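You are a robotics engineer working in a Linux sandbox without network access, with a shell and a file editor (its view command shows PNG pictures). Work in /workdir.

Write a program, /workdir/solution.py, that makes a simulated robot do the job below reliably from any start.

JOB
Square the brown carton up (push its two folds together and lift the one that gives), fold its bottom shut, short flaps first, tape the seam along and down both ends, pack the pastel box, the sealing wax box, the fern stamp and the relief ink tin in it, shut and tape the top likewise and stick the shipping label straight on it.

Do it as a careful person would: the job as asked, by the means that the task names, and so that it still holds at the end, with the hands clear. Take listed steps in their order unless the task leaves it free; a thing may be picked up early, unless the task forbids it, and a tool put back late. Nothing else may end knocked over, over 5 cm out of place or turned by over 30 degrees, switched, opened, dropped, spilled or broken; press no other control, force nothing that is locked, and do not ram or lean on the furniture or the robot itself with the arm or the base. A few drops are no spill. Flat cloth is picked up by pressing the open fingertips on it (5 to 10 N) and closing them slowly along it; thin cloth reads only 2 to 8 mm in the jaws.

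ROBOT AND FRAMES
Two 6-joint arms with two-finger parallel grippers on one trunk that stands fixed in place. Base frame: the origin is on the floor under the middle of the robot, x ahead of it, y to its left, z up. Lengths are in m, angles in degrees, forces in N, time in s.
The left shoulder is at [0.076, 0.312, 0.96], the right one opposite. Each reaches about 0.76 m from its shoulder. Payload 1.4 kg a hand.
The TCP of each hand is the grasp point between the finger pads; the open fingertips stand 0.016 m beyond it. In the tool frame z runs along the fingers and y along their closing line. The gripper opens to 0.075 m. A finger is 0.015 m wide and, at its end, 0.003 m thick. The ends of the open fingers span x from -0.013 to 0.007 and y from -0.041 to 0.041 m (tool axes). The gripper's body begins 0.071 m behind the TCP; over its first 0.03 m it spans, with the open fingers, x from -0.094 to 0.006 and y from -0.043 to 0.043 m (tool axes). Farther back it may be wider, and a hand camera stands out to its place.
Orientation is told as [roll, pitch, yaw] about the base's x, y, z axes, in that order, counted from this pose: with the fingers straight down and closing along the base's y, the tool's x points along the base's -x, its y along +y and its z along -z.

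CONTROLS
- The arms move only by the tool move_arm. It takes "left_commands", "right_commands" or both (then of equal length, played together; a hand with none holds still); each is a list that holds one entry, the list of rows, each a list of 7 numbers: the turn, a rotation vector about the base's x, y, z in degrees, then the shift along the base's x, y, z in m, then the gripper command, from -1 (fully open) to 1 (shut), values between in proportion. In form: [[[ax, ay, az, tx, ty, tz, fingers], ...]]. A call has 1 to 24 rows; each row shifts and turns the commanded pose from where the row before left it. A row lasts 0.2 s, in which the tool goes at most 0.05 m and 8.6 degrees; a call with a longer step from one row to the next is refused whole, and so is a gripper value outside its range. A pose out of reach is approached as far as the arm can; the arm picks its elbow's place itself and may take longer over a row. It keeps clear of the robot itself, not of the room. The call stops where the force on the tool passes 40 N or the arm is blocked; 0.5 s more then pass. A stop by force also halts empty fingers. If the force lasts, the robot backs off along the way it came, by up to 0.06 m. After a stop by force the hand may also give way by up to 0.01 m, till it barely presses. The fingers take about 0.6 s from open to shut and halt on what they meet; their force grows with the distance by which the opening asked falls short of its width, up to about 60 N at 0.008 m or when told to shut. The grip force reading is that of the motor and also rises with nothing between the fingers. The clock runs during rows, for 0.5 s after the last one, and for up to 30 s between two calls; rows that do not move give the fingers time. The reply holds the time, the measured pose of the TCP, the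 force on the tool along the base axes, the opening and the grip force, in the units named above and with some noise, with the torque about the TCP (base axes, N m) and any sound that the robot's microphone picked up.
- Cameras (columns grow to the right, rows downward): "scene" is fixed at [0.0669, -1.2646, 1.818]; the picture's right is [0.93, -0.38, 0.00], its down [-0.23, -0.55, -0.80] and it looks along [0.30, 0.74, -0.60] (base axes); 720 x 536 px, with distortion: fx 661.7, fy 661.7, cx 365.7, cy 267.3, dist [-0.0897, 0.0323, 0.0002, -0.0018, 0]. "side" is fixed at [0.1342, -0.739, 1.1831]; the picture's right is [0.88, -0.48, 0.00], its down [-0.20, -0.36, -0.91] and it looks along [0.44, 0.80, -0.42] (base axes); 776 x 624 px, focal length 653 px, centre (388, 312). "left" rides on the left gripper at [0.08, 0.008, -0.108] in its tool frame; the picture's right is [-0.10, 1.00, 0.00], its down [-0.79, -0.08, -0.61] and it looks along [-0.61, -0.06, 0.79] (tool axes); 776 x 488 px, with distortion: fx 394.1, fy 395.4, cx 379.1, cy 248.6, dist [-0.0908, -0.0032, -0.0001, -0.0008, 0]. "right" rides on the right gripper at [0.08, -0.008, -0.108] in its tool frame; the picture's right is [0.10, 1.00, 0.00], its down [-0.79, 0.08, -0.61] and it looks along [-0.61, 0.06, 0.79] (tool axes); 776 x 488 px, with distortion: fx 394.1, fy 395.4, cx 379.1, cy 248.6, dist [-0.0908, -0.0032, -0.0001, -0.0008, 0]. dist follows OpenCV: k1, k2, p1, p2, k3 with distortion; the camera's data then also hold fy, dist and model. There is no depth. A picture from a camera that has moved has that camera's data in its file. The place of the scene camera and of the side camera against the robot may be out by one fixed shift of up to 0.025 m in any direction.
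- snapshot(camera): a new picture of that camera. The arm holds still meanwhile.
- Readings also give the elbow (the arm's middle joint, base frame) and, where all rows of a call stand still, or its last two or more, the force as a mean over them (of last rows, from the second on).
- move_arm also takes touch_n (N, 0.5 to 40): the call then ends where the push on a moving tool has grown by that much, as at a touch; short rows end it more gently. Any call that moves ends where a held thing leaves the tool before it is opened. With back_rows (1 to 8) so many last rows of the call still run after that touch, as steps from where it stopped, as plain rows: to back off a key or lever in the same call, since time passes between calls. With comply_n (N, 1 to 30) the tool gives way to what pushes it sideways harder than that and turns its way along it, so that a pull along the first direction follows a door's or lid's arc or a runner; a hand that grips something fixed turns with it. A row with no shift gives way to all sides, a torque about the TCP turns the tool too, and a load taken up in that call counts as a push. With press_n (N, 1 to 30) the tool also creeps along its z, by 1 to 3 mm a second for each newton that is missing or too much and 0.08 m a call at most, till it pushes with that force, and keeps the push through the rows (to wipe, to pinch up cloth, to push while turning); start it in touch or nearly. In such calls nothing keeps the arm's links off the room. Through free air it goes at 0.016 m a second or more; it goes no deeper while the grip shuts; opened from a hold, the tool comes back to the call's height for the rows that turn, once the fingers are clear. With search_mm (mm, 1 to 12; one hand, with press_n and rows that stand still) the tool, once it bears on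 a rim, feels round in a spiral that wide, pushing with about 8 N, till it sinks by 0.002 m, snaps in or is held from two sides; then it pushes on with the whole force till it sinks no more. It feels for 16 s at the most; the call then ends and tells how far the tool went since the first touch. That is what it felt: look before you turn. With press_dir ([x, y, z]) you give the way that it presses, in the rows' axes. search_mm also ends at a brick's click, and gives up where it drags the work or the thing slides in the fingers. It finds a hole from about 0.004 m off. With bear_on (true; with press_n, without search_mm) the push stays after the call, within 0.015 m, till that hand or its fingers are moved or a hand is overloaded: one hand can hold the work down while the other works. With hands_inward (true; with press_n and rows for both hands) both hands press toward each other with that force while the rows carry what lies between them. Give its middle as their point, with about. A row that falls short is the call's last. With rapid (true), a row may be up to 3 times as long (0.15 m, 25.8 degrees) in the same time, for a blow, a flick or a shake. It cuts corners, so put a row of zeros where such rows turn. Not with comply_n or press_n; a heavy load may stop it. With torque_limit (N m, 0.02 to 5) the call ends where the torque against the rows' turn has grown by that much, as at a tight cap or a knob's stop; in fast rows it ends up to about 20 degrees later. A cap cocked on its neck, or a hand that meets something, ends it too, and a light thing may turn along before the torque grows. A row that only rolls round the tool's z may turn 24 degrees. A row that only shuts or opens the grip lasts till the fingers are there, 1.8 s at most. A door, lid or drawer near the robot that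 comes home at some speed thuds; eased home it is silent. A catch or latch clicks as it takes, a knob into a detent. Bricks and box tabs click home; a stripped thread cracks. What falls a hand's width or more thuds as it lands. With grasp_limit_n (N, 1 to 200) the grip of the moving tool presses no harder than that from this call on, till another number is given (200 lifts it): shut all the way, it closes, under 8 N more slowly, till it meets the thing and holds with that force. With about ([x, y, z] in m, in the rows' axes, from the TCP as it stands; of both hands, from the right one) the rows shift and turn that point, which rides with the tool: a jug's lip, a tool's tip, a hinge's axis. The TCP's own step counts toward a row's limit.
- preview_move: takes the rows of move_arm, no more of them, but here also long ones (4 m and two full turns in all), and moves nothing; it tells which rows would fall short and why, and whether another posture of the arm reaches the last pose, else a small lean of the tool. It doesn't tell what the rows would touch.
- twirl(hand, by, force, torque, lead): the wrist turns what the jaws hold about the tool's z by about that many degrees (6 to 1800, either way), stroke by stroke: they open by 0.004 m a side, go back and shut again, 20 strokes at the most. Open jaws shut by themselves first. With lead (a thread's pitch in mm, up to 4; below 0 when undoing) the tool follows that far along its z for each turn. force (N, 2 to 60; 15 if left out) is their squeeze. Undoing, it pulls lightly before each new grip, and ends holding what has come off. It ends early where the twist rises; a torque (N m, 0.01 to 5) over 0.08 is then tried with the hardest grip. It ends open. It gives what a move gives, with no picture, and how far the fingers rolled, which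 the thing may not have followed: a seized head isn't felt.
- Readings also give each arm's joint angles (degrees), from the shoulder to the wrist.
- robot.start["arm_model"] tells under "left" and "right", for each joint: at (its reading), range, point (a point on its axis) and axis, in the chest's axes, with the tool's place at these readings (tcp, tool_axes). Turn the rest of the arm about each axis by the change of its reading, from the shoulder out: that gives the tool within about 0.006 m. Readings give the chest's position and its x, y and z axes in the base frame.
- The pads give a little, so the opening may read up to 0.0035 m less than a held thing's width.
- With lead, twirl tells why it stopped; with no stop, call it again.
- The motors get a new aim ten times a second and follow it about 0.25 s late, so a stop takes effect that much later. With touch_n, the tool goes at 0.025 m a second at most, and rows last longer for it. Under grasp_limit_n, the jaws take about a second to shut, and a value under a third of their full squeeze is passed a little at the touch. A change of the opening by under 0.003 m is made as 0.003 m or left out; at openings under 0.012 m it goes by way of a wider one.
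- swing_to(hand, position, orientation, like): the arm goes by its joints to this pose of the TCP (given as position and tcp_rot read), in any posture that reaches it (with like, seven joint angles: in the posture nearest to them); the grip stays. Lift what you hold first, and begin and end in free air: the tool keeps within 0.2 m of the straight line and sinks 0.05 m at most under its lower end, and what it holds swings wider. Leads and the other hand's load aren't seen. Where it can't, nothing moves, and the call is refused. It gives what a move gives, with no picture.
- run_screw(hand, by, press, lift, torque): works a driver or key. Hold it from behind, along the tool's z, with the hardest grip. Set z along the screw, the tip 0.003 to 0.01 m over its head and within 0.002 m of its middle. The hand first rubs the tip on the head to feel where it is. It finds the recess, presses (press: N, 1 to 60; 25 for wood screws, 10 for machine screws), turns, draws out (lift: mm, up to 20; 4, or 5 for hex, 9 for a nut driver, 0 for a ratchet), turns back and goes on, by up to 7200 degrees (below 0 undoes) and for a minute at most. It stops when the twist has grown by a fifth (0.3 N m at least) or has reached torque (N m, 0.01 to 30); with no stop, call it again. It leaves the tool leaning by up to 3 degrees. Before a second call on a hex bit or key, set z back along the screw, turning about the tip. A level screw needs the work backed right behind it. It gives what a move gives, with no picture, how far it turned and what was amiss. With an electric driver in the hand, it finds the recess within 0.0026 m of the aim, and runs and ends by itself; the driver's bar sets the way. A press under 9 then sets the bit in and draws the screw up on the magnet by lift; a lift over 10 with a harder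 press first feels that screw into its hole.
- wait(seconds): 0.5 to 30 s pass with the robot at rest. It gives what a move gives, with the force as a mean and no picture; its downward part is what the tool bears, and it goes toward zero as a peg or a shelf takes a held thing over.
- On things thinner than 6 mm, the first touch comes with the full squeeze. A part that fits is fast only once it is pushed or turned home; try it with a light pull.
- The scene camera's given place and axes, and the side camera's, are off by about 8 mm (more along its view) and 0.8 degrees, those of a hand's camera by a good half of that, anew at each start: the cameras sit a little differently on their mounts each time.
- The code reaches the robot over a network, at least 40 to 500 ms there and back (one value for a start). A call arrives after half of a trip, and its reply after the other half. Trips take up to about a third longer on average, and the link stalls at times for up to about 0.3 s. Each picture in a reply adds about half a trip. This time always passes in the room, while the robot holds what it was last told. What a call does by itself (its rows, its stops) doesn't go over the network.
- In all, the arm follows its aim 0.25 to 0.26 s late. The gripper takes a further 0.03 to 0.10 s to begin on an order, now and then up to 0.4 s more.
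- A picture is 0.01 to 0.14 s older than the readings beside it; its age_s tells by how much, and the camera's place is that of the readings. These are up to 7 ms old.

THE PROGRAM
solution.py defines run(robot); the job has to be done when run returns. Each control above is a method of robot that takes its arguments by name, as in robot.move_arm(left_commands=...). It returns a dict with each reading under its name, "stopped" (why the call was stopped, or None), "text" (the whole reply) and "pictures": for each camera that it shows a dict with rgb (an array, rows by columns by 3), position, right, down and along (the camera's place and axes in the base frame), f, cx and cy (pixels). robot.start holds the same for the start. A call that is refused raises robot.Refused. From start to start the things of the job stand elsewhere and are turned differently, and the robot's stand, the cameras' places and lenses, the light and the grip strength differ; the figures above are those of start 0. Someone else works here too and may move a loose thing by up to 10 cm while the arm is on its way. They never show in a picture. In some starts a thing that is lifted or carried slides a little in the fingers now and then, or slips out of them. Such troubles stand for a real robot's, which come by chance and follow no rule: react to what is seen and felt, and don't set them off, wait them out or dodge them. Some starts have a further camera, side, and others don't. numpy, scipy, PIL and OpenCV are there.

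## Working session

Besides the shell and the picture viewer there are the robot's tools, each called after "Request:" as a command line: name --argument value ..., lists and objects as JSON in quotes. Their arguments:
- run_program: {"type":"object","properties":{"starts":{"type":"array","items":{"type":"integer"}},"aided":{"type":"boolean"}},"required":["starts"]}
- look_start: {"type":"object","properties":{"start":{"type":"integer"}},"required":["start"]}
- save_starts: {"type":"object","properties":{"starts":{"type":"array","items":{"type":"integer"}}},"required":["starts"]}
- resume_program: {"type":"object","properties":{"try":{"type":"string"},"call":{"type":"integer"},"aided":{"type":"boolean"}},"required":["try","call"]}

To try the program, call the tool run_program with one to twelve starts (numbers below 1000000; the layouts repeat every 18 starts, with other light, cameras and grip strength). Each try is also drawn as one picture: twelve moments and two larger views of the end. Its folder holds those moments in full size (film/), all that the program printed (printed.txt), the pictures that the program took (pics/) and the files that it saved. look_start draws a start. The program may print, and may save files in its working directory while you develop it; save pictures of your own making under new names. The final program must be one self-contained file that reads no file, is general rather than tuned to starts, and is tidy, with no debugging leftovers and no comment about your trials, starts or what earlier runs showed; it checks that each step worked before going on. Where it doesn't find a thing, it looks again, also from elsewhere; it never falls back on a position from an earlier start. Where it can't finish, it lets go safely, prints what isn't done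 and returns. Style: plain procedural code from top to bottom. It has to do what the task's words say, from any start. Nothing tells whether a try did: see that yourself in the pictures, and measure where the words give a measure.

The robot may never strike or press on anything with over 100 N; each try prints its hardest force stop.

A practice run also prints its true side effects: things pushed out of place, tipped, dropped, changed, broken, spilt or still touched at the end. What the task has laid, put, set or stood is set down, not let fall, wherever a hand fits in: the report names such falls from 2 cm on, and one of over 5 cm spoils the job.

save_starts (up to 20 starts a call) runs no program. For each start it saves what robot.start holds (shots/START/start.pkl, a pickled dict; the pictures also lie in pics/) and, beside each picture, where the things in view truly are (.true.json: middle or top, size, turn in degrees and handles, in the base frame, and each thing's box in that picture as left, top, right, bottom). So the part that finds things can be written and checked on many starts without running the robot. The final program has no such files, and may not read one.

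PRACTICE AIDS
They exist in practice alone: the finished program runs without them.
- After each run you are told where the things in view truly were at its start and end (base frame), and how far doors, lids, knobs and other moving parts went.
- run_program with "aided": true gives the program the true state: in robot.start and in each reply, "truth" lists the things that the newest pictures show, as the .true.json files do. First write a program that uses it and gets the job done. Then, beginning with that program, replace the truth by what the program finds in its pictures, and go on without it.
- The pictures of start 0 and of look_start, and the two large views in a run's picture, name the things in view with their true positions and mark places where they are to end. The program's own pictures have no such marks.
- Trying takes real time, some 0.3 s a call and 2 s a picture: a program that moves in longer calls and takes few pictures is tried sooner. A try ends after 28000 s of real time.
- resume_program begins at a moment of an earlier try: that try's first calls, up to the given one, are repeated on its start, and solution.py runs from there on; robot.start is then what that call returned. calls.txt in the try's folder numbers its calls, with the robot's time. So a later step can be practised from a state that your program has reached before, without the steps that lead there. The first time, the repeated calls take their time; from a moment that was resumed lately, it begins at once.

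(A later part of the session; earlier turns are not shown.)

```bash
cd /workdir; cat p/1_motion.py
```

```text
"""Makes up a carton, packs it, tapes it shut and labels it, with two soft arms.

Lengths are in m, angles in degrees, forces in N.  A pose is (position, rotation matrix) and may carry a
third entry, the force that the hand is to exert.  A spot is (x, y, yaw) on the table.  Most helpers take
stacks of their arguments too, so that many candidates can be rated at once.
"""
import itertools
import re
from functools import partial
from types import SimpleNamespace

import cv2
import numpy as np
from scipy.optimize import least_squares
from scipy.spatial.transform import Rotation

X, Y, Z = np.eye(3)
ZERO = np.zeros(3)
TABLE = 0.72
SIDE = {"left": 1, "right": -1}
OTHER = {"left": "right", "right": "left"}
g = SimpleNamespace()  # the robot, its last reply and all that is known of the scene


class Trouble(Exception):
    """A step did not work."""


class GiveUp(Exception):
    """A step did not work in several tries."""


# ---------------------------------------------------------------- geometry

SKEW = np.array([np.cross(np.eye(3), axis).ravel() for axis in np.eye(3)])
DOWN = np.diag([-1.0, 1.0, -1.0])


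def sind(a):
    return np.sin(np.radians(a))


def cosd(a):
    return np.cos(np.radians(a))


def wrap(a, period=360):
    return (a + period / 2) % period - period / 2


def vector(x, y, z):
    return np.stack(np.broadcast_arrays(x, y, z), -1).astype(float)


def norm(v):
    return np.linalg.norm(v, axis=-1)


def unit(v):
    return v / norm(v)[..., None]


def azimuth(v):
    return np.degrees(np.arctan2(v[..., 1], v[..., 0]))


def rot(v):
    """Rotation matrix of a rotation vector."""
    v = np.radians(v)
    a, k = norm(v)[..., None, None] / np.pi, (v @ SKEW).reshape(v.shape[:-1] + (3, 3))
    return np.eye(3) + np.sinc(a) * k + 0.5 * np.sinc(a / 2) ** 2 * k @ k


def about(axis, angle):
    return rot(np.multiply.outer(angle, axis))


def rotvec(R):
    return Rotation.from_matrix(R).as_rotvec(degrees=True)


def apply(R, v):
    return (R @ np.asarray(v, float)[..., None])[..., 0]


def axes(z, y):
    z = unit(z)
    y = unit(y - z * (y * z).sum(-1)[..., None])
    return np.stack([np.cross(y, z), y, z], -1)


def leaning(heading, lean, roll=0):
    """The tool pointing toward a heading, leaning from the vertical; roll 0 has the camera underneath."""
    return about(Z, heading) @ about(-Y, lean) @ DOWN @ about(-Z, roll)


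def with_point(P, R, point=(0, 0, 0.016), push=ZERO):
    """The pose that brings a point of the tool, as a rule the fingertips, to P."""
    return P - apply(R, point), R, push


def origin(spot):
    return np.asarray(spot) * [1, 1, 0] + TABLE * Z


def place(spot, pose):
    """A pose given in the frame of a spot, in the base frame."""
    T = about(Z, np.asarray(spot)[..., 2])
    p, R = origin(spot) + apply(T, pose[0]), T @ pose[1]
    shape = np.broadcast_shapes(p.shape[:-1], R.shape[:-2])
    push = apply(T, pose[2] if len(pose) > 2 else ZERO)
    return np.broadcast_to(p, shape + (3,)), np.broadcast_to(R, shape + (3, 3)), push


def raised(pose, height):
    return pose[0] + height * Z, pose[1]


def at(spot, point):
    return origin(spot) + apply(about(Z, np.asarray(spot)[..., 2]), point)


def beside(spot, x, y, turn=0):
    """A spot given in the frame of another."""
    return at(spot, vector(x, y, 0)) * [1, 1, 0] + vector(0, 0, np.asarray(spot)[..., 2] + turn)


def within(spot, P):
    return (P - origin(spot)) @ about(Z, spot[2])


def block(spot, middle, half):
    """A solid, (middle, axes, half sizes), that stands square in the frame of a spot."""
    return at(spot, middle), about(Z, spot[2]), np.array(half)


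def distance(P, solids):
    """Signed distance of points from the nearest solid."""
    best = np.full(P.shape[:-1], 1.0)
    for middle, R, half in solids:
        d = np.abs((P - middle) @ R) - half
        best = np.minimum(best, norm(np.maximum(d, 0)) + np.minimum(d.max(-1), 0))
    return best


# ---------------------------------------------------------------- the arms

LOW = np.array([-148, -88, 44, -88, 2, -118.0])
HIGH = np.array([173, 118, 175, 88, 178, 118.0])
STIFFNESS = np.array([80, 80, 80, 10, 10, 10.0])  # N m per radian
FRICTION = np.array([0.25, 0.85, 0.5, 0.62, 0.52, 0.4])  # how far each joint trails its aim
MOST_TURN, MOST_SHIFT = 16.5, 0.078  # an arm counts as blocked where its tool trails the aim by much more
LIFTS = [(0, 0, 0), (7, 0, 0), (14, 0, 0), (24, 0, 0), (0, 12, 0), (0, 0, 25), (14, 14, 0), (14, 0, 30), (0, 25, 25),
         (38, 0, 0), (25, 25, 15)]  # turns of shoulder, elbow and wrist that raise the hand
EMPTY = (0, ZERO, 0.014 * Z)  # a hand's load: weight, centre of gravity, working point
FINGER_BALLS = np.array([(0, 0.001, 0.011, 0.006), (-0.004, 0.002, -0.004, 0.009), (-0.012, 0.002, -0.025, 0.016),
                         (-0.035, 0, -0.05, 0.024)])  # x, y from the pad, z, radius
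HAND_BALLS = np.array([
    (-0.07, 0, -0.065, 0.03), (-0.02, 0.02, -0.08, 0.03), (-0.02, -0.02, -0.08, 0.03), (-0.068, 0.02, -0.085, 0.03),
    (-0.068, -0.02, -0.085, 0.03), (-0.044, 0, -0.125, 0.035), (-0.044, 0, -0.166, 0.04),
    (0.03, 0, -0.118, 0.015), (0.085, 0.012, -0.113, 0.022), (0.085, -0.012, -0.113, 0.022)])
KNEE = np.r_[np.zeros(6), 0.05, 0.037, 0.025, 0.012, 0]  # how far the forearm stands out from the line of its joints
TRUNK = [(np.array([0.02, 0, 0.86]), np.eye(3), np.array([0.142, 0.42, 0.034])),
         (np.array([-0.02, 0, 1.0]), np.eye(3), np.array([0.06, 0.06, 0.6]))]


def shoulder(hand):
    return np.array([0.06, 0.3 * SIDE[hand], 0.96])


def inverse(hand, p, R):
    """Joint angles of the ideal arm for a pose."""
    s, z = -SIDE[hand], R[..., 2]
    wrist = p - 0.1664 * z - 0.044 * R[..., 0] - shoulder(hand)
    out = unit(wrist * [1, 1, 0])
    swing = np.arcsin(np.clip(out[..., 0] * z[..., 1] - out[..., 1] * z[..., 0], -1, 1))
    pitch = np.arctan2(-z[..., 2], (z * out).sum(-1))
    under = -np.sin(pitch)[..., None] * out - np.cos(pitch)[..., None] * Z
    roll = np.arctan2(-(R[..., 1] * under).sum(-1), (R[..., 0] * under).sum(-1))
    r = norm(wrist[..., :2]) - 0.074 * np.cos(pitch) - 0.02
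    h = wrist[..., 2] + 0.074 * np.sin(pitch)
    upper, fore = 0.264, np.hypot(0.245, 0.06)
    bend = np.arccos(np.clip((r * r + h * h - upper ** 2 - fore ** 2) / (2 * upper * fore), -1, 1))
    q2 = np.arctan2(r, h) - np.arctan2(fore * np.sin(bend), upper + fore * np.cos(bend))
    q3 = bend + np.arctan2(0.06, 0.245)
    q = [s * np.radians(azimuth(out)), q2, q3, pitch - q2 - q3 + np.pi / 2, np.pi / 2 - s * swing, s * roll]
    return np.degrees(np.stack(q, -1))


def forward(hand, q):
    """Pose of the ideal arm's tool, and the place and the axis of each joint."""
    s = -SIDE[hand]
    spins = np.array([s * Z, Y, Y, Y, -s * Z, s * X])
    links = [(0.02, 0, 0), (0, 0, 0.264), (0.245, 0, 0.06), (0.074, 0, 0), ZERO, (0.1664, 0, -0.044)]
    turns = rot(spins * (q - [0, 0, 90, 0, 90, 0])[..., None])
    p, R, places, pins = shoulder(hand) + 0 * q[..., :3], np.eye(3), [], []
    for i in range(6):
        R = R @ turns[..., i, :, :]
        places.append(p)
        pins.append(R @ spins[i])
        p = p + R @ links[i]
    return p, R @ np.c_[-Z, Y, X], np.stack(places, -2), np.stack(pins, -2)


def joint_error(arm, q, weight=0):
    """True less read joint angles: fixed offsets, and the give of three joints under the arm's weight."""
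    slope = q[..., 1] + q[..., 2] - 90
    wrist = (1.3 + 0.24 * weight) * cosd(slope + q[..., 3])
    elbow = wrist + (20 + weight) * (0.245 * cosd(slope) + 0.06 * sind(slope))
    upper = elbow + (32 + weight) * 0.264 * sind(q[..., 1])
    return arm["offset"] + np.stack([upper - 8, elbow - 5, wrist], -1) * arm["give"] @ np.eye(6)[1:4]


def joints_for(hand, p, R, *_):
    """What the joints read when the tool is truly at a pose."""
    arm = g.arm[hand]
    q = inverse(hand, p - arm["shift"], R)
    return q - joint_error(arm, q - arm["offset"], g.load[hand][0])


def pose_of(hand, q):
    """The tool's true pose when the joints read q."""
    p, R, _, _ = forward(hand, q + joint_error(g.arm[hand], q, g.load[hand][0]))
    return p + g.arm[hand]["shift"], R


def slack(q):
    """Degrees left to the nearest joint limit."""
    return np.minimum((q - LOW) * [1, 1, 0.7, 1, 1, 1], HIGH - q).min(-1)


def ease(hand, pose):
    return slack(joints_for(hand, *pose))


def read_pose(hand):
    R = Rotation.from_euler("xyz", g.reply[hand + "_tcp_rot"], degrees=True).as_matrix()
    return np.array(g.reply[hand + "_position"]), R @ DOWN


def joints(hand):
    return inverse(hand, *read_pose(hand))


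def measured(hand):
    return pose_of(hand, joints(hand))


def point_of(hand, point=(0, 0, 0.016)):
    p, R = measured(hand)
    return p + R @ point


def opening(hand):
    return g.reply[hand + "_grip_width"]


def lever(hand, q, point):
    """Joint torques per newton of force at a point of the tool."""
    p, R, places, pins = forward(hand, q)
    return np.cross(pins, p + R @ point - places)


def force(hand):
    """The force that the hand exerts at its working point, reckoned from how far the joints give."""
    q = joints(hand)
    weight, middle, point = g.load[hand]
    give = np.radians(inverse(hand, *g.command[hand]) - q - 0.7 * FRICTION * g.way[hand])
    torque = give * STIFFNESS - weight * lever(hand, q, middle)[:, 2]
    trust = 1 / (FRICTION * STIFFNESS)
    return np.linalg.lstsq(lever(hand, q, point) * trust[:, None], torque * trust, rcond=None)[0]


def balls(hand, pose, width=None):
    """The arm, the fingers, the hand and what it carries as balls: their middles and their radii."""
    p, R, shift = pose[0], pose[1], g.arm[hand]["shift"]
    finger = FINGER_BALLS + [0, (g.jaws[hand] if width is None else width) / 2, 0, 0]
    held = np.vstack([finger, finger * [1, -1, 1, 1], HAND_BALLS, g.carried[hand]])
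    _, _, places, pins = forward(hand, inverse(hand, p - shift, R))
    share = np.maximum(0, 1 - np.abs(np.linspace(1, 3, 11)[:, None] - np.arange(6)))
    knee = np.cross(unit(places[..., 3:4, :] - places[..., 2:3, :]), pins[..., 2:3, :])
    middles = [share @ places + shift + KNEE[:, None] * knee, p[..., None, :] + held[:, :3] @ np.swapaxes(R, -1, -2)]
    return np.concatenate(middles, -2), np.r_[np.full(11, 0.045), held[:, 3]]


def apart(a, b):
    return (norm(a[0][..., :, None, :] - b[0][..., None, :, :]) - a[1][:, None] - b[1]).min((-1, -2))


def clearance(hand, pose, solids, other=None, touched=(), width=None):
    """Least gap between an arm and the solids, the trunk, itself and the balls of the other arm.

    The fingers may meet the touched solids, and the rest may come close to them.
    """
    P, r = balls(hand, pose, width)
    gaps = [(distance(P, solids) - r).min(-1),
            np.delete(distance(P, touched) - r, np.s_[11:19], -1).min(-1) + 0.008,
            (distance(P, TRUNK) - r - np.clip(0.06 - 1.5 * r, -0.005, 0.013))[..., 5:].min(-1),
            apart((P[..., :5, :], r[:5]), (P[..., 19:, :], r[19:])) - 0.015]
    return np.min(np.broadcast_arrays(*gaps, 1 if other is None else apart((P, r), other)), 0)


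def rate(moments, solids, touched=(), width=None):
    """How well moments, each with a pose for one hand or both, suit the arms: up to 10, under 0 not at all."""
    score = 10
    for moment in moments:
        for hand, pose in moment.items():
            other = balls("right", moment["right"], width) if hand == "left" and "right" in moment else None
            gap = clearance(hand, pose, solids, other, touched, width)
            score = np.minimum(score, np.minimum(ease(hand, pose) - 2, 500 * (gap - 0.002)))
    return score


def options(*ranges):
    """All combinations of values, as one array for each range."""
    return np.array(list(itertools.product(*ranges)), float).T


# ---------------------------------------------------------------- moving

def aim(hand, p, R, push):
    """The command under which the soft arm comes to a pose and pushes there with a force."""
    q = joints_for(hand, p, R)
    weight, middle, point = g.load[hand]
    g.way[hand] = np.clip(g.way[hand] + (q - g.q[hand]) / 0.12, -1, 1)
    g.trim[hand] = g.trim[hand] * np.exp(-np.abs(q - g.q[hand]).max() / 15)
    g.q[hand] = q
    sag = np.degrees(weight * lever(hand, q, middle)[:, 2] / STIFFNESS)
    give = np.degrees(lever(hand, q, point) @ push / STIFFNESS)
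    turn, shift = norm((sag + give) @ forward(hand, q)[3]), norm(np.radians(sag + give) @ lever(hand, q, ZERO))
    give /= max(1, turn / MOST_TURN, shift / MOST_SHIFT)
    q = q + sag + give + g.trim[hand][0] + (FRICTION + g.trim[hand][1]) * g.way[hand]
    return forward(hand, np.clip(q, LOW + [1, 1, -6, 1, 1, 1], HIGH - 1))[:2]


def send(commands, **options):
    """Plays lists of commanded poses, one list a hand."""
    rows = {hand: [] for hand in commands}
    for poses in zip(*commands.values()):
        steps = [np.r_[rotvec(R @ g.command[hand][1].T), p - g.command[hand][0]]
                 for hand, (p, R) in zip(commands, poses)]
        parts = 1 + int(max(max(norm(step[:3]) / 8.4, norm(step[3:]) / 0.048) for step in steps))
        for hand, step, pose in zip(commands, steps, poses):
            rows[hand] += [[*map(float, step / parts), float(1 - g.jaws[hand] / 0.0375)]] * parts
            g.command[hand] = pose
    for i in range(0, len(rows[hand]), 24):
        g.reply = g.robot.move_arm(**{hand + "_commands": [rows[hand][i:i + 24]] for hand in rows}, **options)
        text = g.reply["text"]
        g.heard += re.findall(r"\b(?:rip|snap)\b", text)
        g.astray |= {hand for hand in rows if hand + " hand out of reach" in text}
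        misses = re.findall(r"short by ([\d.]+) m and ([\d.]+) degrees", text)
        if g.reply["stopped"] or any(float(shift) > 0.012 or float(turn) > 5 for shift, turn in misses):
            g.astray |= set(rows)
            for hand in SIDE if g.reply["stopped"] else rows:
                g.command[hand], g.want[hand], g.q[hand] = read_pose(hand), (*measured(hand), ZERO), joints(hand)
            raise Trouble("an arm fell short of its way: " + str(g.reply["stopped"] or "out of reach"))


def go(left=None, right=None, step=0.04, turn=7.0, rows=1, by_joints=False, jaws=None, **options):
    """Moves one hand or both through a pose or a list of poses, with the jaws at the given openings."""
    paths = {hand: path if isinstance(path, list) else [path]
             for hand, path in (("left", left), ("right", right)) if path is not None}
    for hand in jaws or {}:
        paths.setdefault(hand, [g.want[hand]] * max(map(len, paths.values()), default=1))
    if min(ease(hand, pose) for hand in paths for pose in paths[hand]) < -6:
        raise Trouble("a pose is out of reach")
    g.jaws.update(jaws or {})
    commands = {hand: [] for hand in paths}
    for goals in zip(*paths.values()):
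        legs = [(hand, g.want[hand], (*goal, ZERO)[:3]) for hand, goal in zip(paths, goals)]
        count = max(max(norm(rotvec(b[1] @ a[1].T)) / turn, norm(b[0] - a[0]) / step) for _, a, b in legs)
        count = max(rows, int(np.ceil(count - 1e-6)))
        for hand, a, b in legs:
            spin, qa, qb = rotvec(b[1] @ a[1].T), joints_for(hand, *a), joints_for(hand, *b)
            for s in np.arange(1, count + 1) / count:
                straight = a[0] + s * (b[0] - a[0]), rot(s * spin) @ a[1]
                pose = pose_of(hand, qa + s * (qb - qa)) if by_joints else straight
                commands[hand].append(aim(hand, *pose, a[2] + s * (b[2] - a[2])))
            g.want[hand] = b
    send(commands, **options)


def settle(*hands, within=0.002):
    """Trims the joints' aim and their friction, in equal shares, till hands in free air are where they should be."""
    for _ in range(3):
        off = [hand for hand in hands if norm(measured(hand)[0] - g.want[hand][0]) > within]
        if not off:
            return
        for hand in off:
            error = g.q[hand] - joints(hand)
            large = np.abs(error) > 0.1
            g.trim[hand] = g.trim[hand] + large * error / 2 * [np.ones(6), g.way[hand]]
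            g.way[hand] = np.where(large, np.sign(error), g.way[hand])
        go(**{hand: g.want[hand] for hand in off})


def rejoin(hand):
    """After a row has fallen short, the commanded pose is unknown: in free air this makes it known again."""
    g.command[hand] = p, R = read_pose(hand)
    angles = Rotation.from_matrix(R @ DOWN).as_euler("xyz", degrees=True)
    try:
        g.reply = g.robot.swing_to(hand=hand, position=p.tolist(), orientation=angles.tolist(),
                                   like=list(g.reply[hand + "_joint angles"]))
        g.astray.remove(hand)
    except g.robot.Refused:
        g.command[hand] = forward(hand, joints(hand) + 0.7 * FRICTION * g.way[hand])[:2]
    g.trim[hand] = np.zeros((2, 6))
    go(**{hand: g.want[hand]})


def back_off(hand, length=0.06, solids=None, other=None):
    """Draws a hand out of the work along the freest straight way."""
    p, R = g.want[hand][:2]
    ways = length * unit(options(*[(-1, -0.5, 0, 0.5, 1)] * 2, (0.15, 0.6, 1.5)).T)
    poses = p + ways[:, None] * np.linspace(0.25, 1, 4)[:, None], R
    other = balls(OTHER[hand], other or measured(OTHER[hand]))
    gaps = np.array([clearance(hand, poses, [solid], other) for solid in solids or everything()])
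    score = np.minimum(gaps, 0.03).sum((0, 2)) + 2 * np.minimum(gaps.min(0), 0.01).sum(1)
    reach = ease(hand, poses).min(1)
    score += 0.02 * np.minimum(reach, 2) - 10 * (reach < -5) + 0.1 * ways @ (Z - R[:, 2] + SIDE[hand] * Y)
    go(**{hand: (p + ways[score.argmax()], R)}, step=0.02)


def route(hand, goal, solids, other):
    """The safest way by the joints to a pose: (gap that it lacks, poses on the way)."""
    ends = joints_for(hand, *g.want[hand]), joints_for(hand, *goal)
    times = np.r_[np.linspace(0, 1, 7), np.linspace(1, 2, 24), np.linspace(2, 3, 7)]
    for count in (1, 4, len(LIFTS)):
        lifts = np.array(list(itertools.product(LIFTS[:count], repeat=2)))
        corners = np.repeat([np.repeat(ends, 2, 0)], len(lifts), 0)
        corners[:, 1:3, 1:4] = np.maximum(corners[:, 1:3, 1:4] - lifts, LOW[1:4] + 3)
        p, R = pose_of(hand, np.maximum(0, 1 - np.abs(times[:, None] - np.arange(4))) @ corners)
        gap = clearance(hand, (p, R), solids, other)
        need = np.minimum(gap[0, 0] + 0.15 * norm(p - p[0, 0]), gap[0, -1] + 0.15 * norm(p - p[0, -1])) - 0.004
        lack = np.maximum(np.minimum(need, 0.035) - gap, 0).max(1)
        best = np.argmin(lack + 1e-5 * lifts.sum((1, 2)))
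        if lack[best] < 0.001:
            break
    return lack[best], [pose_of(hand, q) for q in corners[best, 1:3]] + [goal]


def travel(jaws=None, **goals):
    """Takes hands to poses through free air, over all that stands on the table, one after the other."""
    solids = everything()
    plans = []
    for order in itertools.permutations(goals):
        poses, ways = dict(g.want), []
        for hand in order:
            ways.append((hand, *route(hand, goals[hand], solids, balls(OTHER[hand], poses[OTHER[hand]]))))
            poses[hand] = goals[hand]
        plans.append(ways)
    for hand, _, path in min(plans, key=lambda ways: max(way[1] for way in ways)):
        if norm(path[0][0] - g.want[hand][0]) > 0.002:
            go(**{hand: path[:1]}, by_joints=True)
        go(**{hand: path[1:]}, by_joints=True, jaws={hand: (jaws or g.jaws).get(hand, g.jaws[hand])})
        if hand in g.astray:
            rejoin(hand)


def begin(robot):
    g.robot, g.reply = robot, robot.start
    g.arm = {hand: {"offset": np.zeros(6), "give": np.array([0.1, 0.15, 0.15]), "shift": ZERO,
                    "mount": np.zeros(6)} for hand in SIDE}
    g.load, g.carried = dict.fromkeys(SIDE, EMPTY), dict.fromkeys(SIDE, np.zeros((0, 4)))
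    g.command = {hand: read_pose(hand) for hand in SIDE}
    g.want = {hand: (*measured(hand), ZERO) for hand in SIDE}
    g.q, g.jaws = {hand: joints(hand) for hand in SIDE}, dict.fromkeys(SIDE, 0.075)
    g.way, g.trim = dict.fromkeys(SIDE, np.zeros(6)), dict.fromkeys(SIDE, np.zeros((2, 6)))
    g.scene_error, g.cast = np.zeros(6), {}
    g.table = g.board = g.carton = g.gun = g.grip = g.held = g.feeder = g.label = None
    g.goods, g.states, g.astray, g.heard = {}, [{}], set(), []
    g.taped = g.labelled = False
```

```bash
cd /workdir; cat p/5_carton.py
```

```text
# ---------------------------------------------------------------- making up the carton

FOLD_LIFTER, FOLD_JAWS = axes(vector(0.1, sind(30), -cosd(30)), Y), 0.044
LEDGE = np.array([-0.121, 0.07, 0])  # where the lower layer of the flat carton juts out under the upper one
OFF_LEDGE = np.array([-0.014, 0.045, 0.02])


def placed(spot, moments):
    return [{hand: place(spot, pose) for hand, pose in moment.items()} for moment in moments]


def suits(spots, moments, width=0.03):
    """Scores of spots for moments that are given in their frame."""
    return rate(placed(spots, moments), surroundings(), TABLE_TOP, width)


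def room(spots, overhang=0.015, **state):
    """Scores of spots as places for the carton in some state: clear of other things and firmly on the table."""
    P = at(spots[..., None, :], within(g.carton["spot"], carton_points(**state)))
    depth = within(g.table, P)[..., :2].min((-1, -2))
    return 400 * np.minimum(distance(P, surroundings()).min(-1) - 0.008, depth + overhang)


def choose_spot(what, wish, turns, *scorers):
    """The spot that suits all scorers and lies nearest to a wish."""
    spots = options(np.arange(0.26, 0.56, 0.01), np.arange(-0.32, 0.17, 0.02), turns).T
    score = np.full(len(spots), 5.0)
    for scorer in scorers:
        score = np.minimum(score, scorer(spots))
        rank = score - 12 * norm((spots - wish) * [1, 1, 0.003])
        keep = np.argsort(-rank)[:max(60, (score > 0).sum())]
        spots, score, rank = spots[keep], score[keep], rank[keep]
    D.plan = score[0]
    log("   spot", what, spots[0], score[0])
    return best(spots, rank + 100 * (score > -4) - 50, what)


def drag_pose(hand, x, y, heading, lean, up=0):
    return with_point(vector(x, y * SIDE[hand], 0.008 + up), leaning(heading, lean), (0.006, 0, 0.016))


def drag(goal):
    """Slides the flat carton to a spot under the fingertips of both hands."""
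    spots = np.linspace(g.carton["spot"], goal, 5)
    styles, poses = options((-0.08, 0, 0.07), (0.06, 0.09, 0.12), range(-90, 91, 10), range(15, 46, 5)), {}
    for hand in SIDE:
        x, y, heading, lean = styles
        score = suits(spots[::2, None], [{hand: drag_pose(hand, *styles, up)} for up in (0, 0.04)]).min(0)
        aside = np.abs(heading + goal[2] - azimuth(origin(goal) - shoulder(hand)))
        style = best(styles.T, np.minimum(score, 6) + 4 - 0.05 * np.abs(lean - 25) - 0.015 * aside + 30 * (y - 0.12),
                     "slide the carton", -3)
        poses[hand] = partial(drag_pose, hand, *style)
    approach({hand: place(spots[0], poses[hand](0.06)) for hand in SIDE}, dict.fromkeys(SIDE, 0.03), 0.03)
    spots[0] = g.carton["spot"]
    act(**{hand: poses[hand](0.012) for hand in SIDE})
    settle(*SIDE, within=0.003)
    act(**{hand: (*poses[hand]()[:2], -6 * Z) for hand in SIDE}, rows=5)
    paths = {hand: [place(spot, poses[hand]())[:2] for spot in spots] for hand in SIDE}
    g.states = [{"spot": spot} for spot in spots[::-4]]
    go(**{hand: [(*pose, 2.4 * unit(path[-1][0] - path[0][0]) - 6 * Z) for pose in path[1:]] + [path[-1]]
          for hand, path in paths.items()}, step=0.008, rows=3)
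    g.carton["spot"] = goal
    act(**{hand: poses[hand](0.06) for hand in SIDE})
    locate_carton()


def act(left=None, right=None, **options):
    """Like go, for poses in the carton's frame."""
    def convert(path):
        return [convert(pose) for pose in path] if isinstance(path, list) else path and place(g.carton["spot"], path)

    go(convert(left), convert(right), **options)


def approach(poses, jaws, leeway=0.015):
    """Takes hands to poses near the carton and sees that it is still there."""
    travel(**poses, jaws=jaws)
    if locate_carton() > leeway:
        raise Trouble("the carton has moved")


def fold_pose(angle, radius=0.133, up=0, push=ZERO):
    """The pad of the right hand's lower finger at the flat carton's right fold, with its wall raised by an angle."""
    low = np.interp(angle, (120, 150), (0.003, -0.0055))
    P = vector(-0.097, -0.035 - radius * cosd(angle), radius * sind(angle) - low + up)
    R = about(Y, 0.4 * np.clip(angle - 60, 0, 40)) @ FOLD_LIFTER
    return with_point(P, R, (0, -FOLD_JAWS / 2, 0.016), push)


def ledge_pose(spot, shift=ZERO, roll=0, push=0):
    """The left fingertips at the flat carton's ledge, rolled back to let the upper layer rise."""
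    R = axes(vector(sind(20), np.interp(spot[..., 1], (-0.3, -0.2), (-0.45, -0.3)), -cosd(20)), X)
    return place(spot, with_point(LEDGE + shift, about(-Y, roll) @ R, (0.006, 0, 0.016), -push * Z))


def flat_spot():
    """Where the carton can be squared up."""
    def reach(spots):
        moments = [{"left": ledge_pose(spots, roll=roll), "right": place(spots, fold_pose(angle, radius))}
                   for angle, radius, roll in ((2, 0.16, 0), (60, 0.133, 13))]
        moments += [{"left": ledge_pose(spots, OFF_LEDGE, 13), "right": place(spots, fold_pose(146))},
                    {"left": ledge_pose(spots, OFF_LEDGE + 0.13 * Z, 13)}]
        return rate(moments, surroundings(), TABLE_TOP, 0.02)

    return choose_spot("square the carton up", g.carton["spot"], range(-45, 26, 5), partial(room, overhang=0.04, **FLAT),
                       lambda spots: 400 * (within(g.table, at(spots, LEDGE))[:, 0] - 0.022),
                       lambda spots: room(beside(spots, 0, SHORT + 0.058), 1, **{**FLAT, "square": 146}), reach)


def lay_ready():
    """Slides the flat carton to where it can be squared up, round what is in the way."""
    goal = flat_spot()
    for _ in range(7):
        spot = g.carton["spot"]
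        if norm((goal - spot) * [1, 1, 0.003]) < 0.014:
            return
        ways = np.vstack([goal, (spot + goal) / 2 + options(*[np.arange(-3, 4) * 0.02] * 2, (-16, -8, 0, 8, 16)).T])
        legs = np.concatenate([np.linspace(spot, ways, 5), np.linspace(ways, goal, 5)])
        score = np.minimum(room(legs, 0.07, **FLAT), min(room(spot, 0.07, **FLAT), 0)).min(0)
        way = ways[np.argmax(score - 5 * norm((ways - goal) * [1, 1, 0.003]))]
        attempt(drag, spot + (way - spot) / max(1, norm((way - spot) * [1, 1, 0.004]) / 0.16))


def square_up():
    """Holds the flat carton's lower layer, pushes the right fold toward the left one and lifts it over the top."""
    def holding(ahead, up, roll=0, push=0, aside=0):
        return ledge_pose(spot, vector(ahead, aside, level["left"] + up), roll, push)

    def lifting(angle, radius=0.133, up=0, push=ZERO):
        return place(flat(), fold_pose(angle, radius, level["right"] + up, push))

    def flat():
        return beside(g.carton["spot"], 0, SHORT * (cosd(g.carton["square"]) - 1))

    begun = g.carton["square"]
    if abs(begun - 90) < 22:
        return
    if begun < 10:
        lay_ready()
    spot, level, roll = flat(), dict.fromkeys(SIDE, 0), 13 * (begun > 10)
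    first = (2, 0.158) if begun < 17 else (begun - 14, 0.133)
    approach({"left": holding(-0.016, 0.05, roll), "right": lifting(*first, 0.05)}, {"left": 0, "right": FOLD_JAWS})
    spot = flat()
    go(left=holding(-0.016, 0.012, roll), right=lifting(*first, 0.012))
    settle(*SIDE, within=0.003)
    go(left=holding(-0.016, 0, roll, 1.5), right=lifting(*first, 0, -1.5 * Z), step=0.004)
    level = {hand: np.clip(measured(hand)[0][2] - g.want[hand][0][2], -0.007, 0.007) for hand in SIDE}
    log("   level", level)
    go(left=holding(-0.016, 0.006, roll), right=lifting(*first, 0.02), rows=2)
    for ahead in (-0.008, 0.002, 0.01):
        go(left=holding(ahead, 0.006, roll), step=0.003)
        settle("left")
    go(left=holding(0.012, -0.002, roll), step=0.002)
    ahead, aside, up = (measured("left")[0] - holding(0, 0, roll)[0]) @ about(Z, spot[2])
    log("   ledge", ahead, aside, up)
    go(left=holding(ahead, up - 0.006, roll, 10, aside), rows=5)
    g.carton["spot"] = beside(g.carton["spot"], 0.01, 0)
    locate_carton()
    g.states = [{"spot": beside(flat(), 0, SHORT * (1 - cosd(angle))), "square": angle} for angle in (90, 65, 40, 18, 2)]
    go(right=lifting(*first, 0.001), step=0.006)
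    settle("right")
    if begun < 17:
        go(right=[lifting(2, 0.134)] + [lifting(2, 0.134, push=3 * Y)] * 2, step=0.004, rows=2)
    for angles in ((6,), (14, 24), (40, 60, 80), (95, 110, 125)):
        angles = np.maximum(angles, begun)
        go(left=[holding(ahead, up - 0.006, np.interp(angle, (0, 19, 95, 125), (0, 13, 13, 16)), 10, aside) for angle in angles],
           right=[lifting(angle, push=np.interp(angle, (24, 60), (4, 1)) * Y) for angle in angles], step=0.008)
    go(left=holding(ahead - 0.005, up + 0.005, 16, 0, aside), rows=2)
    go(left=[holding(ahead - 0.015, up + 0.008, 15, 0, aside), ledge_pose(spot, OFF_LEDGE + ahead * X, 13)], step=0.015)
    go(right=[lifting(angle, push=-2 * Z) for angle in (135, 146)], step=0.008)
    g.reply = g.robot.wait(seconds=3)
    go(right=[lifting(angle) for angle in (135, 120, 105, 90, 75)] + [lifting(75, up=0.04)], step=0.015)
    park("right")
    go(left=ledge_pose(spot, OFF_LEDGE + 0.13 * Z, 13), step=0.025)
    locate_carton("left")
    if abs(g.carton["square"] - 90) > 22:
        raise Trouble("the carton is not square")


def flap_pose(start, end, foot, square, heading, aside, droop, rise, share, lift=0, back=0):
    """The left hand on the upper long flap of the lying carton, which has gone a share of the way to standing."""
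    spot = start + (end - start) * [share, share, min(1, 1.5 * share)]
    tipped = about(Y, 90 * share)
    P = vector(-0.106 - back, 0.7 * back - SHORT * cosd(square) - aside, 0.0718)
    height = foot * sind(90 * share) + (SHORT + CARD) * cosd(90 * share) + lift
    R = about(Y, droop * max(0, 1 - 4 * share) - rise * max(0, 4 * share - 3)) @ about(Z, -heading) @ axes(X, Z)
    return place(spot, (apply(tipped, P) + height * Z, tipped @ R))


def stand_up(goal):
    """Takes the lying carton by its upper long flap and stands it on its far end."""
    if not g.carton["lying"]:
        return
    foot = carton_level({**g.carton, **STANDING})
    styles = options((25, 35, 45, 55, 65), (-0.08, -0.06, -0.03, 0), (0, 6, 12, 18), (0, 6, 12))

    def pose(*args):
        return flap_pose(g.carton["spot"], goal, foot, g.carton["square"], *args)

    stations = (0, 0, 0.055), (0,), (0.5, 0.012), (0.75, 0.012), (1, 0.012), (1, 0, 0.05)
    score = rate([{"left": pose(*styles, *station)} for station in stations], surroundings() + TABLE_TOP)
    heading, aside, droop, rise = styles
    style = best(styles.T, np.minimum(score, 8) - 0.2 * (droop + rise) - 0.02 * np.abs(heading - 40) + 10 * aside,
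                 "stand the carton up", -9)
    park("right")
    approach({"left": pose(*style, 0, 0, 0.055)}, {"left": 0.05})
    go(left=pose(*style, 0, 0, 0.045))
    settle("left", within=0.003)
    go(left=pose(*style, 0), step=0.015)
    go(jaws={"left": 0}, rows=4)
    holds("left", 0.001, 0.008)
    g.states = [{"lying": False, "spot": goal}, {}]
    go(left=[pose(*style, share, 0.012) for share in (0.1, 0.2, 0.33, 0.5, 0.66, 0.8, 0.9, 1)], step=0.025, turn=6)
    go(left=pose(*style, 1, -0.002), step=0.005)
    go(jaws={"left": 0.05}, rows=4)
    go(left=pose(*style, 1, 0, 0.05))
    locate_carton("left")
    if g.carton["lying"]:
        raise Trouble("the carton does not stand")


def clamp_pose(hand, P, lean, push=0, gap=0):
    """The pad of the open hand's outer finger on an end wall, abreast of a point of the carton's frame."""
    side = SIDE[hand]
    R = axes(vector(sind(lean), -0.65 * side, -cosd(lean)), Y)
    ahead = 1.2 * gap * (hand == "left") * (lean > 60)  # keeps the camera off the trunk
    return with_point(P + vector(ahead, side * (LONG + CARD + gap), 0), R, (0, side * 0.0375, 0.016), -side * push * Y)


def transfer(stations, state):
    """Clamps the carton between both hands and takes it to a state through stations.

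    A station is a spot, a point in its frame, and the lean of both hands or of each.
    """
    def poses(spot, P, leans, push=0, gap=0, up=0):
        return {hand: place(spot, clamp_pose(hand, P + up * Z, lean, push, gap))
                for hand, lean in zip(SIDE, np.broadcast_to(leans, 2))}

    start, end = stations()[0], stations()[-1]
    approach(poses(*start, 0, 0.025, 0.03), dict.fromkeys(SIDE, 0.075))
    start, g.states = stations()[0], [state, {}]
    go(**poses(*start, 0, 0.012))
    settle(*SIDE, within=0.003)
    go(**poses(*start, 2), step=0.004, rows=4)
    go(**poses(*start, 5), rows=4)
    for station in stations()[1:]:
        go(**poses(*station, 5), step=0.012, turn=4)
    go(**poses(*end, 5, 0, -0.004), rows=2)
    go(**poses(*end), rows=4)
    go(**poses(*end, 0, 0.015, 0.01))
    go(**poses(*end, 0, 0.03, 0.05))
    locate_carton("left")


def clamp_fit(spots, hand, lean):
    """Scores of spots or leans for a hand that is to clamp the standing carton."""
    P = vector(-0.0483, 0, carton_level(g.carton) + 0.028)
    return suits(spots, [{hand: clamp_pose(hand, P + 1.2 * gap * Z, lean, 0, gap)} for gap in (0, 0.012, 0.025)], 0.075)


def slide_to(goal):
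    """Slides the standing carton, its long flaps folded, to a spot near by."""
    def stations():
        return [(spot, vector(-0.0483, 0, carton_level(g.carton) + 0.028), leans)
                for spot in np.linspace(g.carton["spot"], goal, 4)]

    choices, ends = np.arange(0, 71, 5.0), np.array([g.carton["spot"], goal])[:, None]
    leans = [best(choices, clamp_fit(ends, hand, choices).min(0) - 0.02 * np.abs(choices - 35), "slide the carton", -6)
             for hand in SIDE]
    log("   leans", leans)
    transfer(stations, {"spot": goal})


def lying_stations(goal):
    """The way of the hands that take the lying carton to another spot."""
    start, P = g.carton["spot"], vector(0, 0, 0.122)
    first = P - 0.05 * cosd(g.carton["square"]) * Y
    return [(start + share * (goal - start), first + lift * Z, 26)
            for share, lift in ((0, 0), (0.05, 0.008), (0.5, 0.01), (1, 0.008), (1, 0))]


def toppling_stations(goal):
    """The way of the hands that lay the standing carton down on its far wall."""
    start, edge = beside(g.carton["spot"], SHORT + CARD, 0), beside(goal, -TUBE, 0)
    held = vector(-0.1218, 0, TUBE + 0.028)
    return [(start + share * (edge - start), about(Y, angle) @ held + lift * Z, lean) for share, angle, lift, lean in (
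        (0, 0, 0, 70), (0.05, 15, 0.004, 63), (0.3, 35, 0.012, 52), (0.65, 50, 0.012, 39), (1, 60, 0.01, 30),
        (1, 65, -0.002, 26), (1, 78, -0.002, 26), (1, 90, 0, 26))]


def lying_fit(spots):
    """Scores of spots as places from which the lying carton can be stood up."""
    styles, lying = options((30, 45, 60), (-0.08, -0.04), (5, 12), [0]), spots[:, None]
    moments = [{"left": flap_pose(lying, lying, TUBE, 90, *styles, 0, 0, back)} for back in (0, 0.055)]
    return rate(moments, surroundings() + TABLE_TOP).max(1)


def lying_spot(stations, wish, **state):
    """Where the carton, taken along the given stations, can lie to be stood up."""
    def clamping(spots):
        moments = [{hand: place(spot, clamp_pose(hand, P, lean)) for hand in SIDE}
                   for spot, P, lean in stations(spots)[:1:-2]]
        return rate(moments, surroundings() + TABLE_TOP, width=0.075)

    return choose_spot("lay the carton down", wish, range(-50, 1, 5), partial(room, overhang=0.04, **state), clamping,
                       lying_fit)


def standing_spot(wish, foot, moments):
    """Where the carton can stand with its long walls across the way ahead, for moments in its frame."""
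    return choose_spot("stand the carton", wish, range(-15, 16, 5), partial(room, **STANDING, foot=foot),
                       partial(suits, moments=moments))


def flap_push(hand, kind, level, square, angle, width=None, gap=0, up=0, push=0):
    """The outer finger's pad on a hand's short or long flap, folded by an angle: pose, contact, hinge, way out."""
    side = SIDE[hand]
    if kind == "short":
        along = vector(sind(square), -cosd(square), 0)
        out = unit(Y + (np.cross(Z, along) - Y) * np.clip(1 - angle / 40, 0, 1))
        hinge = vector(0, side * (LONG + CARD / 2), level + SHORT_CREASE) + 0.012 * along
        along, lean = np.cross(out, Z), np.interp(angle, (20, 90), (42, 28))
        R = (about(Z, -side * np.interp(angle, (60, 115), (0, 50)))
             @ about(along, -side * np.interp(angle, (0, 60, 115), (8, 16, 4)))
             @ axes(along * sind(lean) - Z * cosd(lean), out))
    else:
        out, aside = X, np.interp(angle, (40, 70), (0.008, 0.014))
        hinge = vector(side * (SHORT + CARD / 2), side * aside, level + LONG_CREASE)
        R = about(Y, np.interp(angle, (0, 50, 90), (8, 20, 12))) @ leaning(-90, 52)
        R = R if hand == "left" else about(Y, -28) @ leaning(-90, 0)
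    out = side * out
    normal, width = out * cosd(angle) + Z * sind(angle), flap_jaws(hand, kind, angle) if width is None else width
    point = vector(np.clip(-0.03 * normal @ R[:, 0], -0.012, 0.007), round(R[:, 1] @ out) * width / 2, 0.016)
    gap += CARD / 2 + 0.02 * max(0, R[:, 2] @ normal)
    P = hinge + (0.057 if kind == "short" else 0.059) * (Z * cosd(angle) - out * sind(angle)) + gap * normal + up * Z
    slope = angle - np.interp(angle, (40, 65), (0, 12)) * (kind == "long" and hand == "left")
    return with_point(P, R, point, -push * (out * cosd(slope) + Z * sind(slope))), point, hinge, out


def flap_jaws(hand, kind, angle):
    """The opening at which the inner finger keeps clear of both flaps."""
    if kind == "short":
        return np.interp(angle, (45, 65, 95), (0.05, 0.04, 0))
    return np.interp(angle, (10, 40, 62, 75), (0.045, 0.03, 0.03, 0.03 * (hand == "left")))


def folding_moments(kind, foot):
    level = BODY if foot else TUBE
    return [{hand: flap_push(hand, kind, level, 90, angle, up=up)[0] for hand in SIDE}
            for angle, up in ((0, 0.04), (0, 0), (60, 0), (150 if kind == "short" else 30, 0))]


def swing_flaps(kind, goal, enough, seconds, states):
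    """Folds both short or both long flaps in, following their give, and holds them till the creases have set.

    The flaps go to the goal, or at least far enough, and may end in any of the states.  The near long flap leads.
    """
    level, square = carton_level(g.carton), g.carton["square"]
    jaws, angles = {hand: flap_jaws(hand, kind, 0) for hand in SIDE}, dict.fromkeys(SIDE, 0)

    def poses(angles, **options):
        return {hand: place(g.carton["spot"], flap_push(hand, kind, level, square, angles[hand], jaws[hand], **options)[0])
                for hand in SIDE}

    approach(poses(angles, gap=0.015, up=0.04), jaws)
    square, g.states = g.carton["square"], states
    settle(*SIDE, within=0.003)
    go(**poses(angles, gap=0.012), step=0.01)
    settle(*SIDE, within=0.003)
    go(**poses(dict.fromkeys(SIDE, 5), push=3), step=0.006)
    for _ in range(24):
        last, angles, pushes = angles, {}, {}
        for hand in SIDE:
            _, point, hinge, out = flap_push(hand, kind, level, square, last[hand], opening(hand))
            arm = within(g.carton["spot"], point_of(hand, point)) - hinge
            angles[hand] = np.degrees(np.arctan2(-arm @ out, arm[2])) + 2
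            normal = about(Z, g.carton["spot"][2]) @ (out * cosd(angles[hand]) + Z * sind(angles[hand]))
            pushes[hand] = np.clip(-force(hand) @ normal, 2, 11 if kind == "short" else 8)
        least = min(angles.values())
        log("      est", ints(angles.values()), ints(pushes.values()))
        if least > goal - 7 or least > enough and all(angles[hand] < last[hand] + 1.5 for hand in SIDE):
            break
        stride, moves = 11 if least < 40 else 16.5, {}
        jaws = {hand: flap_jaws(hand, kind, least if kind == "short" else angles[hand]) for hand in SIDE}
        for hand in SIDE:
            target = min(goal, angles[hand] + stride, least + stride + 8)
            if kind == "long" and hand == "left":
                target = min(target, max(angles["right"] + 6, 45))
            push = pushes[hand] * np.interp(angles[hand] - last[hand], (3, stride), (1.1, 0.85))
            moves[hand] = poses(dict.fromkeys(SIDE, target), push=push)[hand]
        go(**moves, jaws=jaws, step=0.008, rows=2)
    else:
        raise Trouble("the flaps do not fold")
    if kind == "short":
        go(**poses({hand: angles[hand] + 6 for hand in SIDE}, push=max(pushes.values()) + 1.5), rows=2)
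    g.reply = g.robot.wait(seconds=seconds)
    return poses


def fold_short_flaps():
    states = [{"square": 90, "flaps": np.r_[g.carton["flaps"][:2], shorts]} for shorts in ((92, 92), (0, 92), (92, 0), (0, 0))]
    poses, inward = swing_flaps("short", 152, 125, 15, states), dict.fromkeys(SIDE, 110)
    go(**poses(inward, up=0.045), step=0.02)
    go(**poses(inward, up=0.09))
    locate_carton("left")
    if min(g.carton["flaps"][2:]) < 60:
        raise Trouble("the short flaps do not stay down")


def long_folds(*pairs):
    """States of the carton with its near and its far long flap at pairs of angles."""
    return [{"flaps": np.r_[pair, 90.0, 90]} for pair in pairs]


def fold_long_flaps():
    swing_flaps("long", 100, 80, 8, long_folds((52, 52), (48, 24), (24, 48), (0, 40), (40, 0), (0, 0)))
    ahead = about(Z, g.carton["spot"][2]) @ X
    go(**{hand: [(measured(hand)[0] + up * (Z + 0.2 * side * ahead), g.want[hand][1]) for up in (0.01, 0.07)]
          for hand, side in SIDE.items()}, step=0.015)
    locate_carton("left")
    if min(g.carton["flaps"]) < 33:
        raise Trouble("the long flaps do not stay down")


def long_fold(side):
    """How far the near (-1) or the far (1) long flap is folded in."""
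    return np.where(side > 0, g.carton["flaps"][1], g.carton["flaps"][0])


def pinch_pose(spot, side, aside, lean, back=0, lift=0):
    """The left hand on the near or the far long flap of the standing carton."""
    folded = about(Y, -side * long_fold(side))
    R = folded @ leaning(-90, lean)
    P = vector(side * (SHORT + CARD / 2), aside, carton_level(g.carton) + LONG_CREASE + lift) + folded @ (0.055 * Z)
    return place(spot, (P - back * unit(R[..., 2] - folded @ Z), R))


def turn_to(goal):
    """Takes the standing carton by a long flap to another spot."""
    styles = options((1, -1), (-0.03, 0, 0.03), (20, 30, 40, 50))
    if norm((goal - g.carton["spot"]) * [1, 1, 0.004]) < 0.012:
        return
    spots = np.linspace(g.carton["spot"], goal, 3)
    score = rate([{"left": pinch_pose(spot, *styles, back)} for spot in spots for back in (0, 0.05)], surroundings())
    score = np.minimum(score, rate([{"left": pinch_pose(spots[0], *styles)}], carton_solids()[6:]) + 3)
    score -= 0.1 * long_fold(styles[0])
    style = best(styles.T, score - 30 * np.abs(styles[1]) - 0.05 * np.abs(styles[2] - 40), "turn the carton", -5)
    park("right")
    approach({"left": pinch_pose(spots[0], *style, 0.05)}, {"left": 0.04})
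    settle("left", within=0.003)
    spots = np.linspace(g.carton["spot"], goal, 5)
    g.states = [{"spot": spot} for spot in spots[::-4]]
    go(left=pinch_pose(spots[0], *style), step=0.015)
    go(jaws={"left": 0}, rows=4)
    holds("left", 0.001, 0.008)
    go(left=[pinch_pose(spot, *style, 0, 0.006) for spot in spots], step=0.02, turn=5)
    go(left=pinch_pose(goal, *style), rows=2)
    go(jaws={"left": 0.04}, rows=4)
    go(left=pinch_pose(goal, *style, 0.06))
    if locate_carton("left") > 0.025:
        raise Trouble("the carton has not come along")
```

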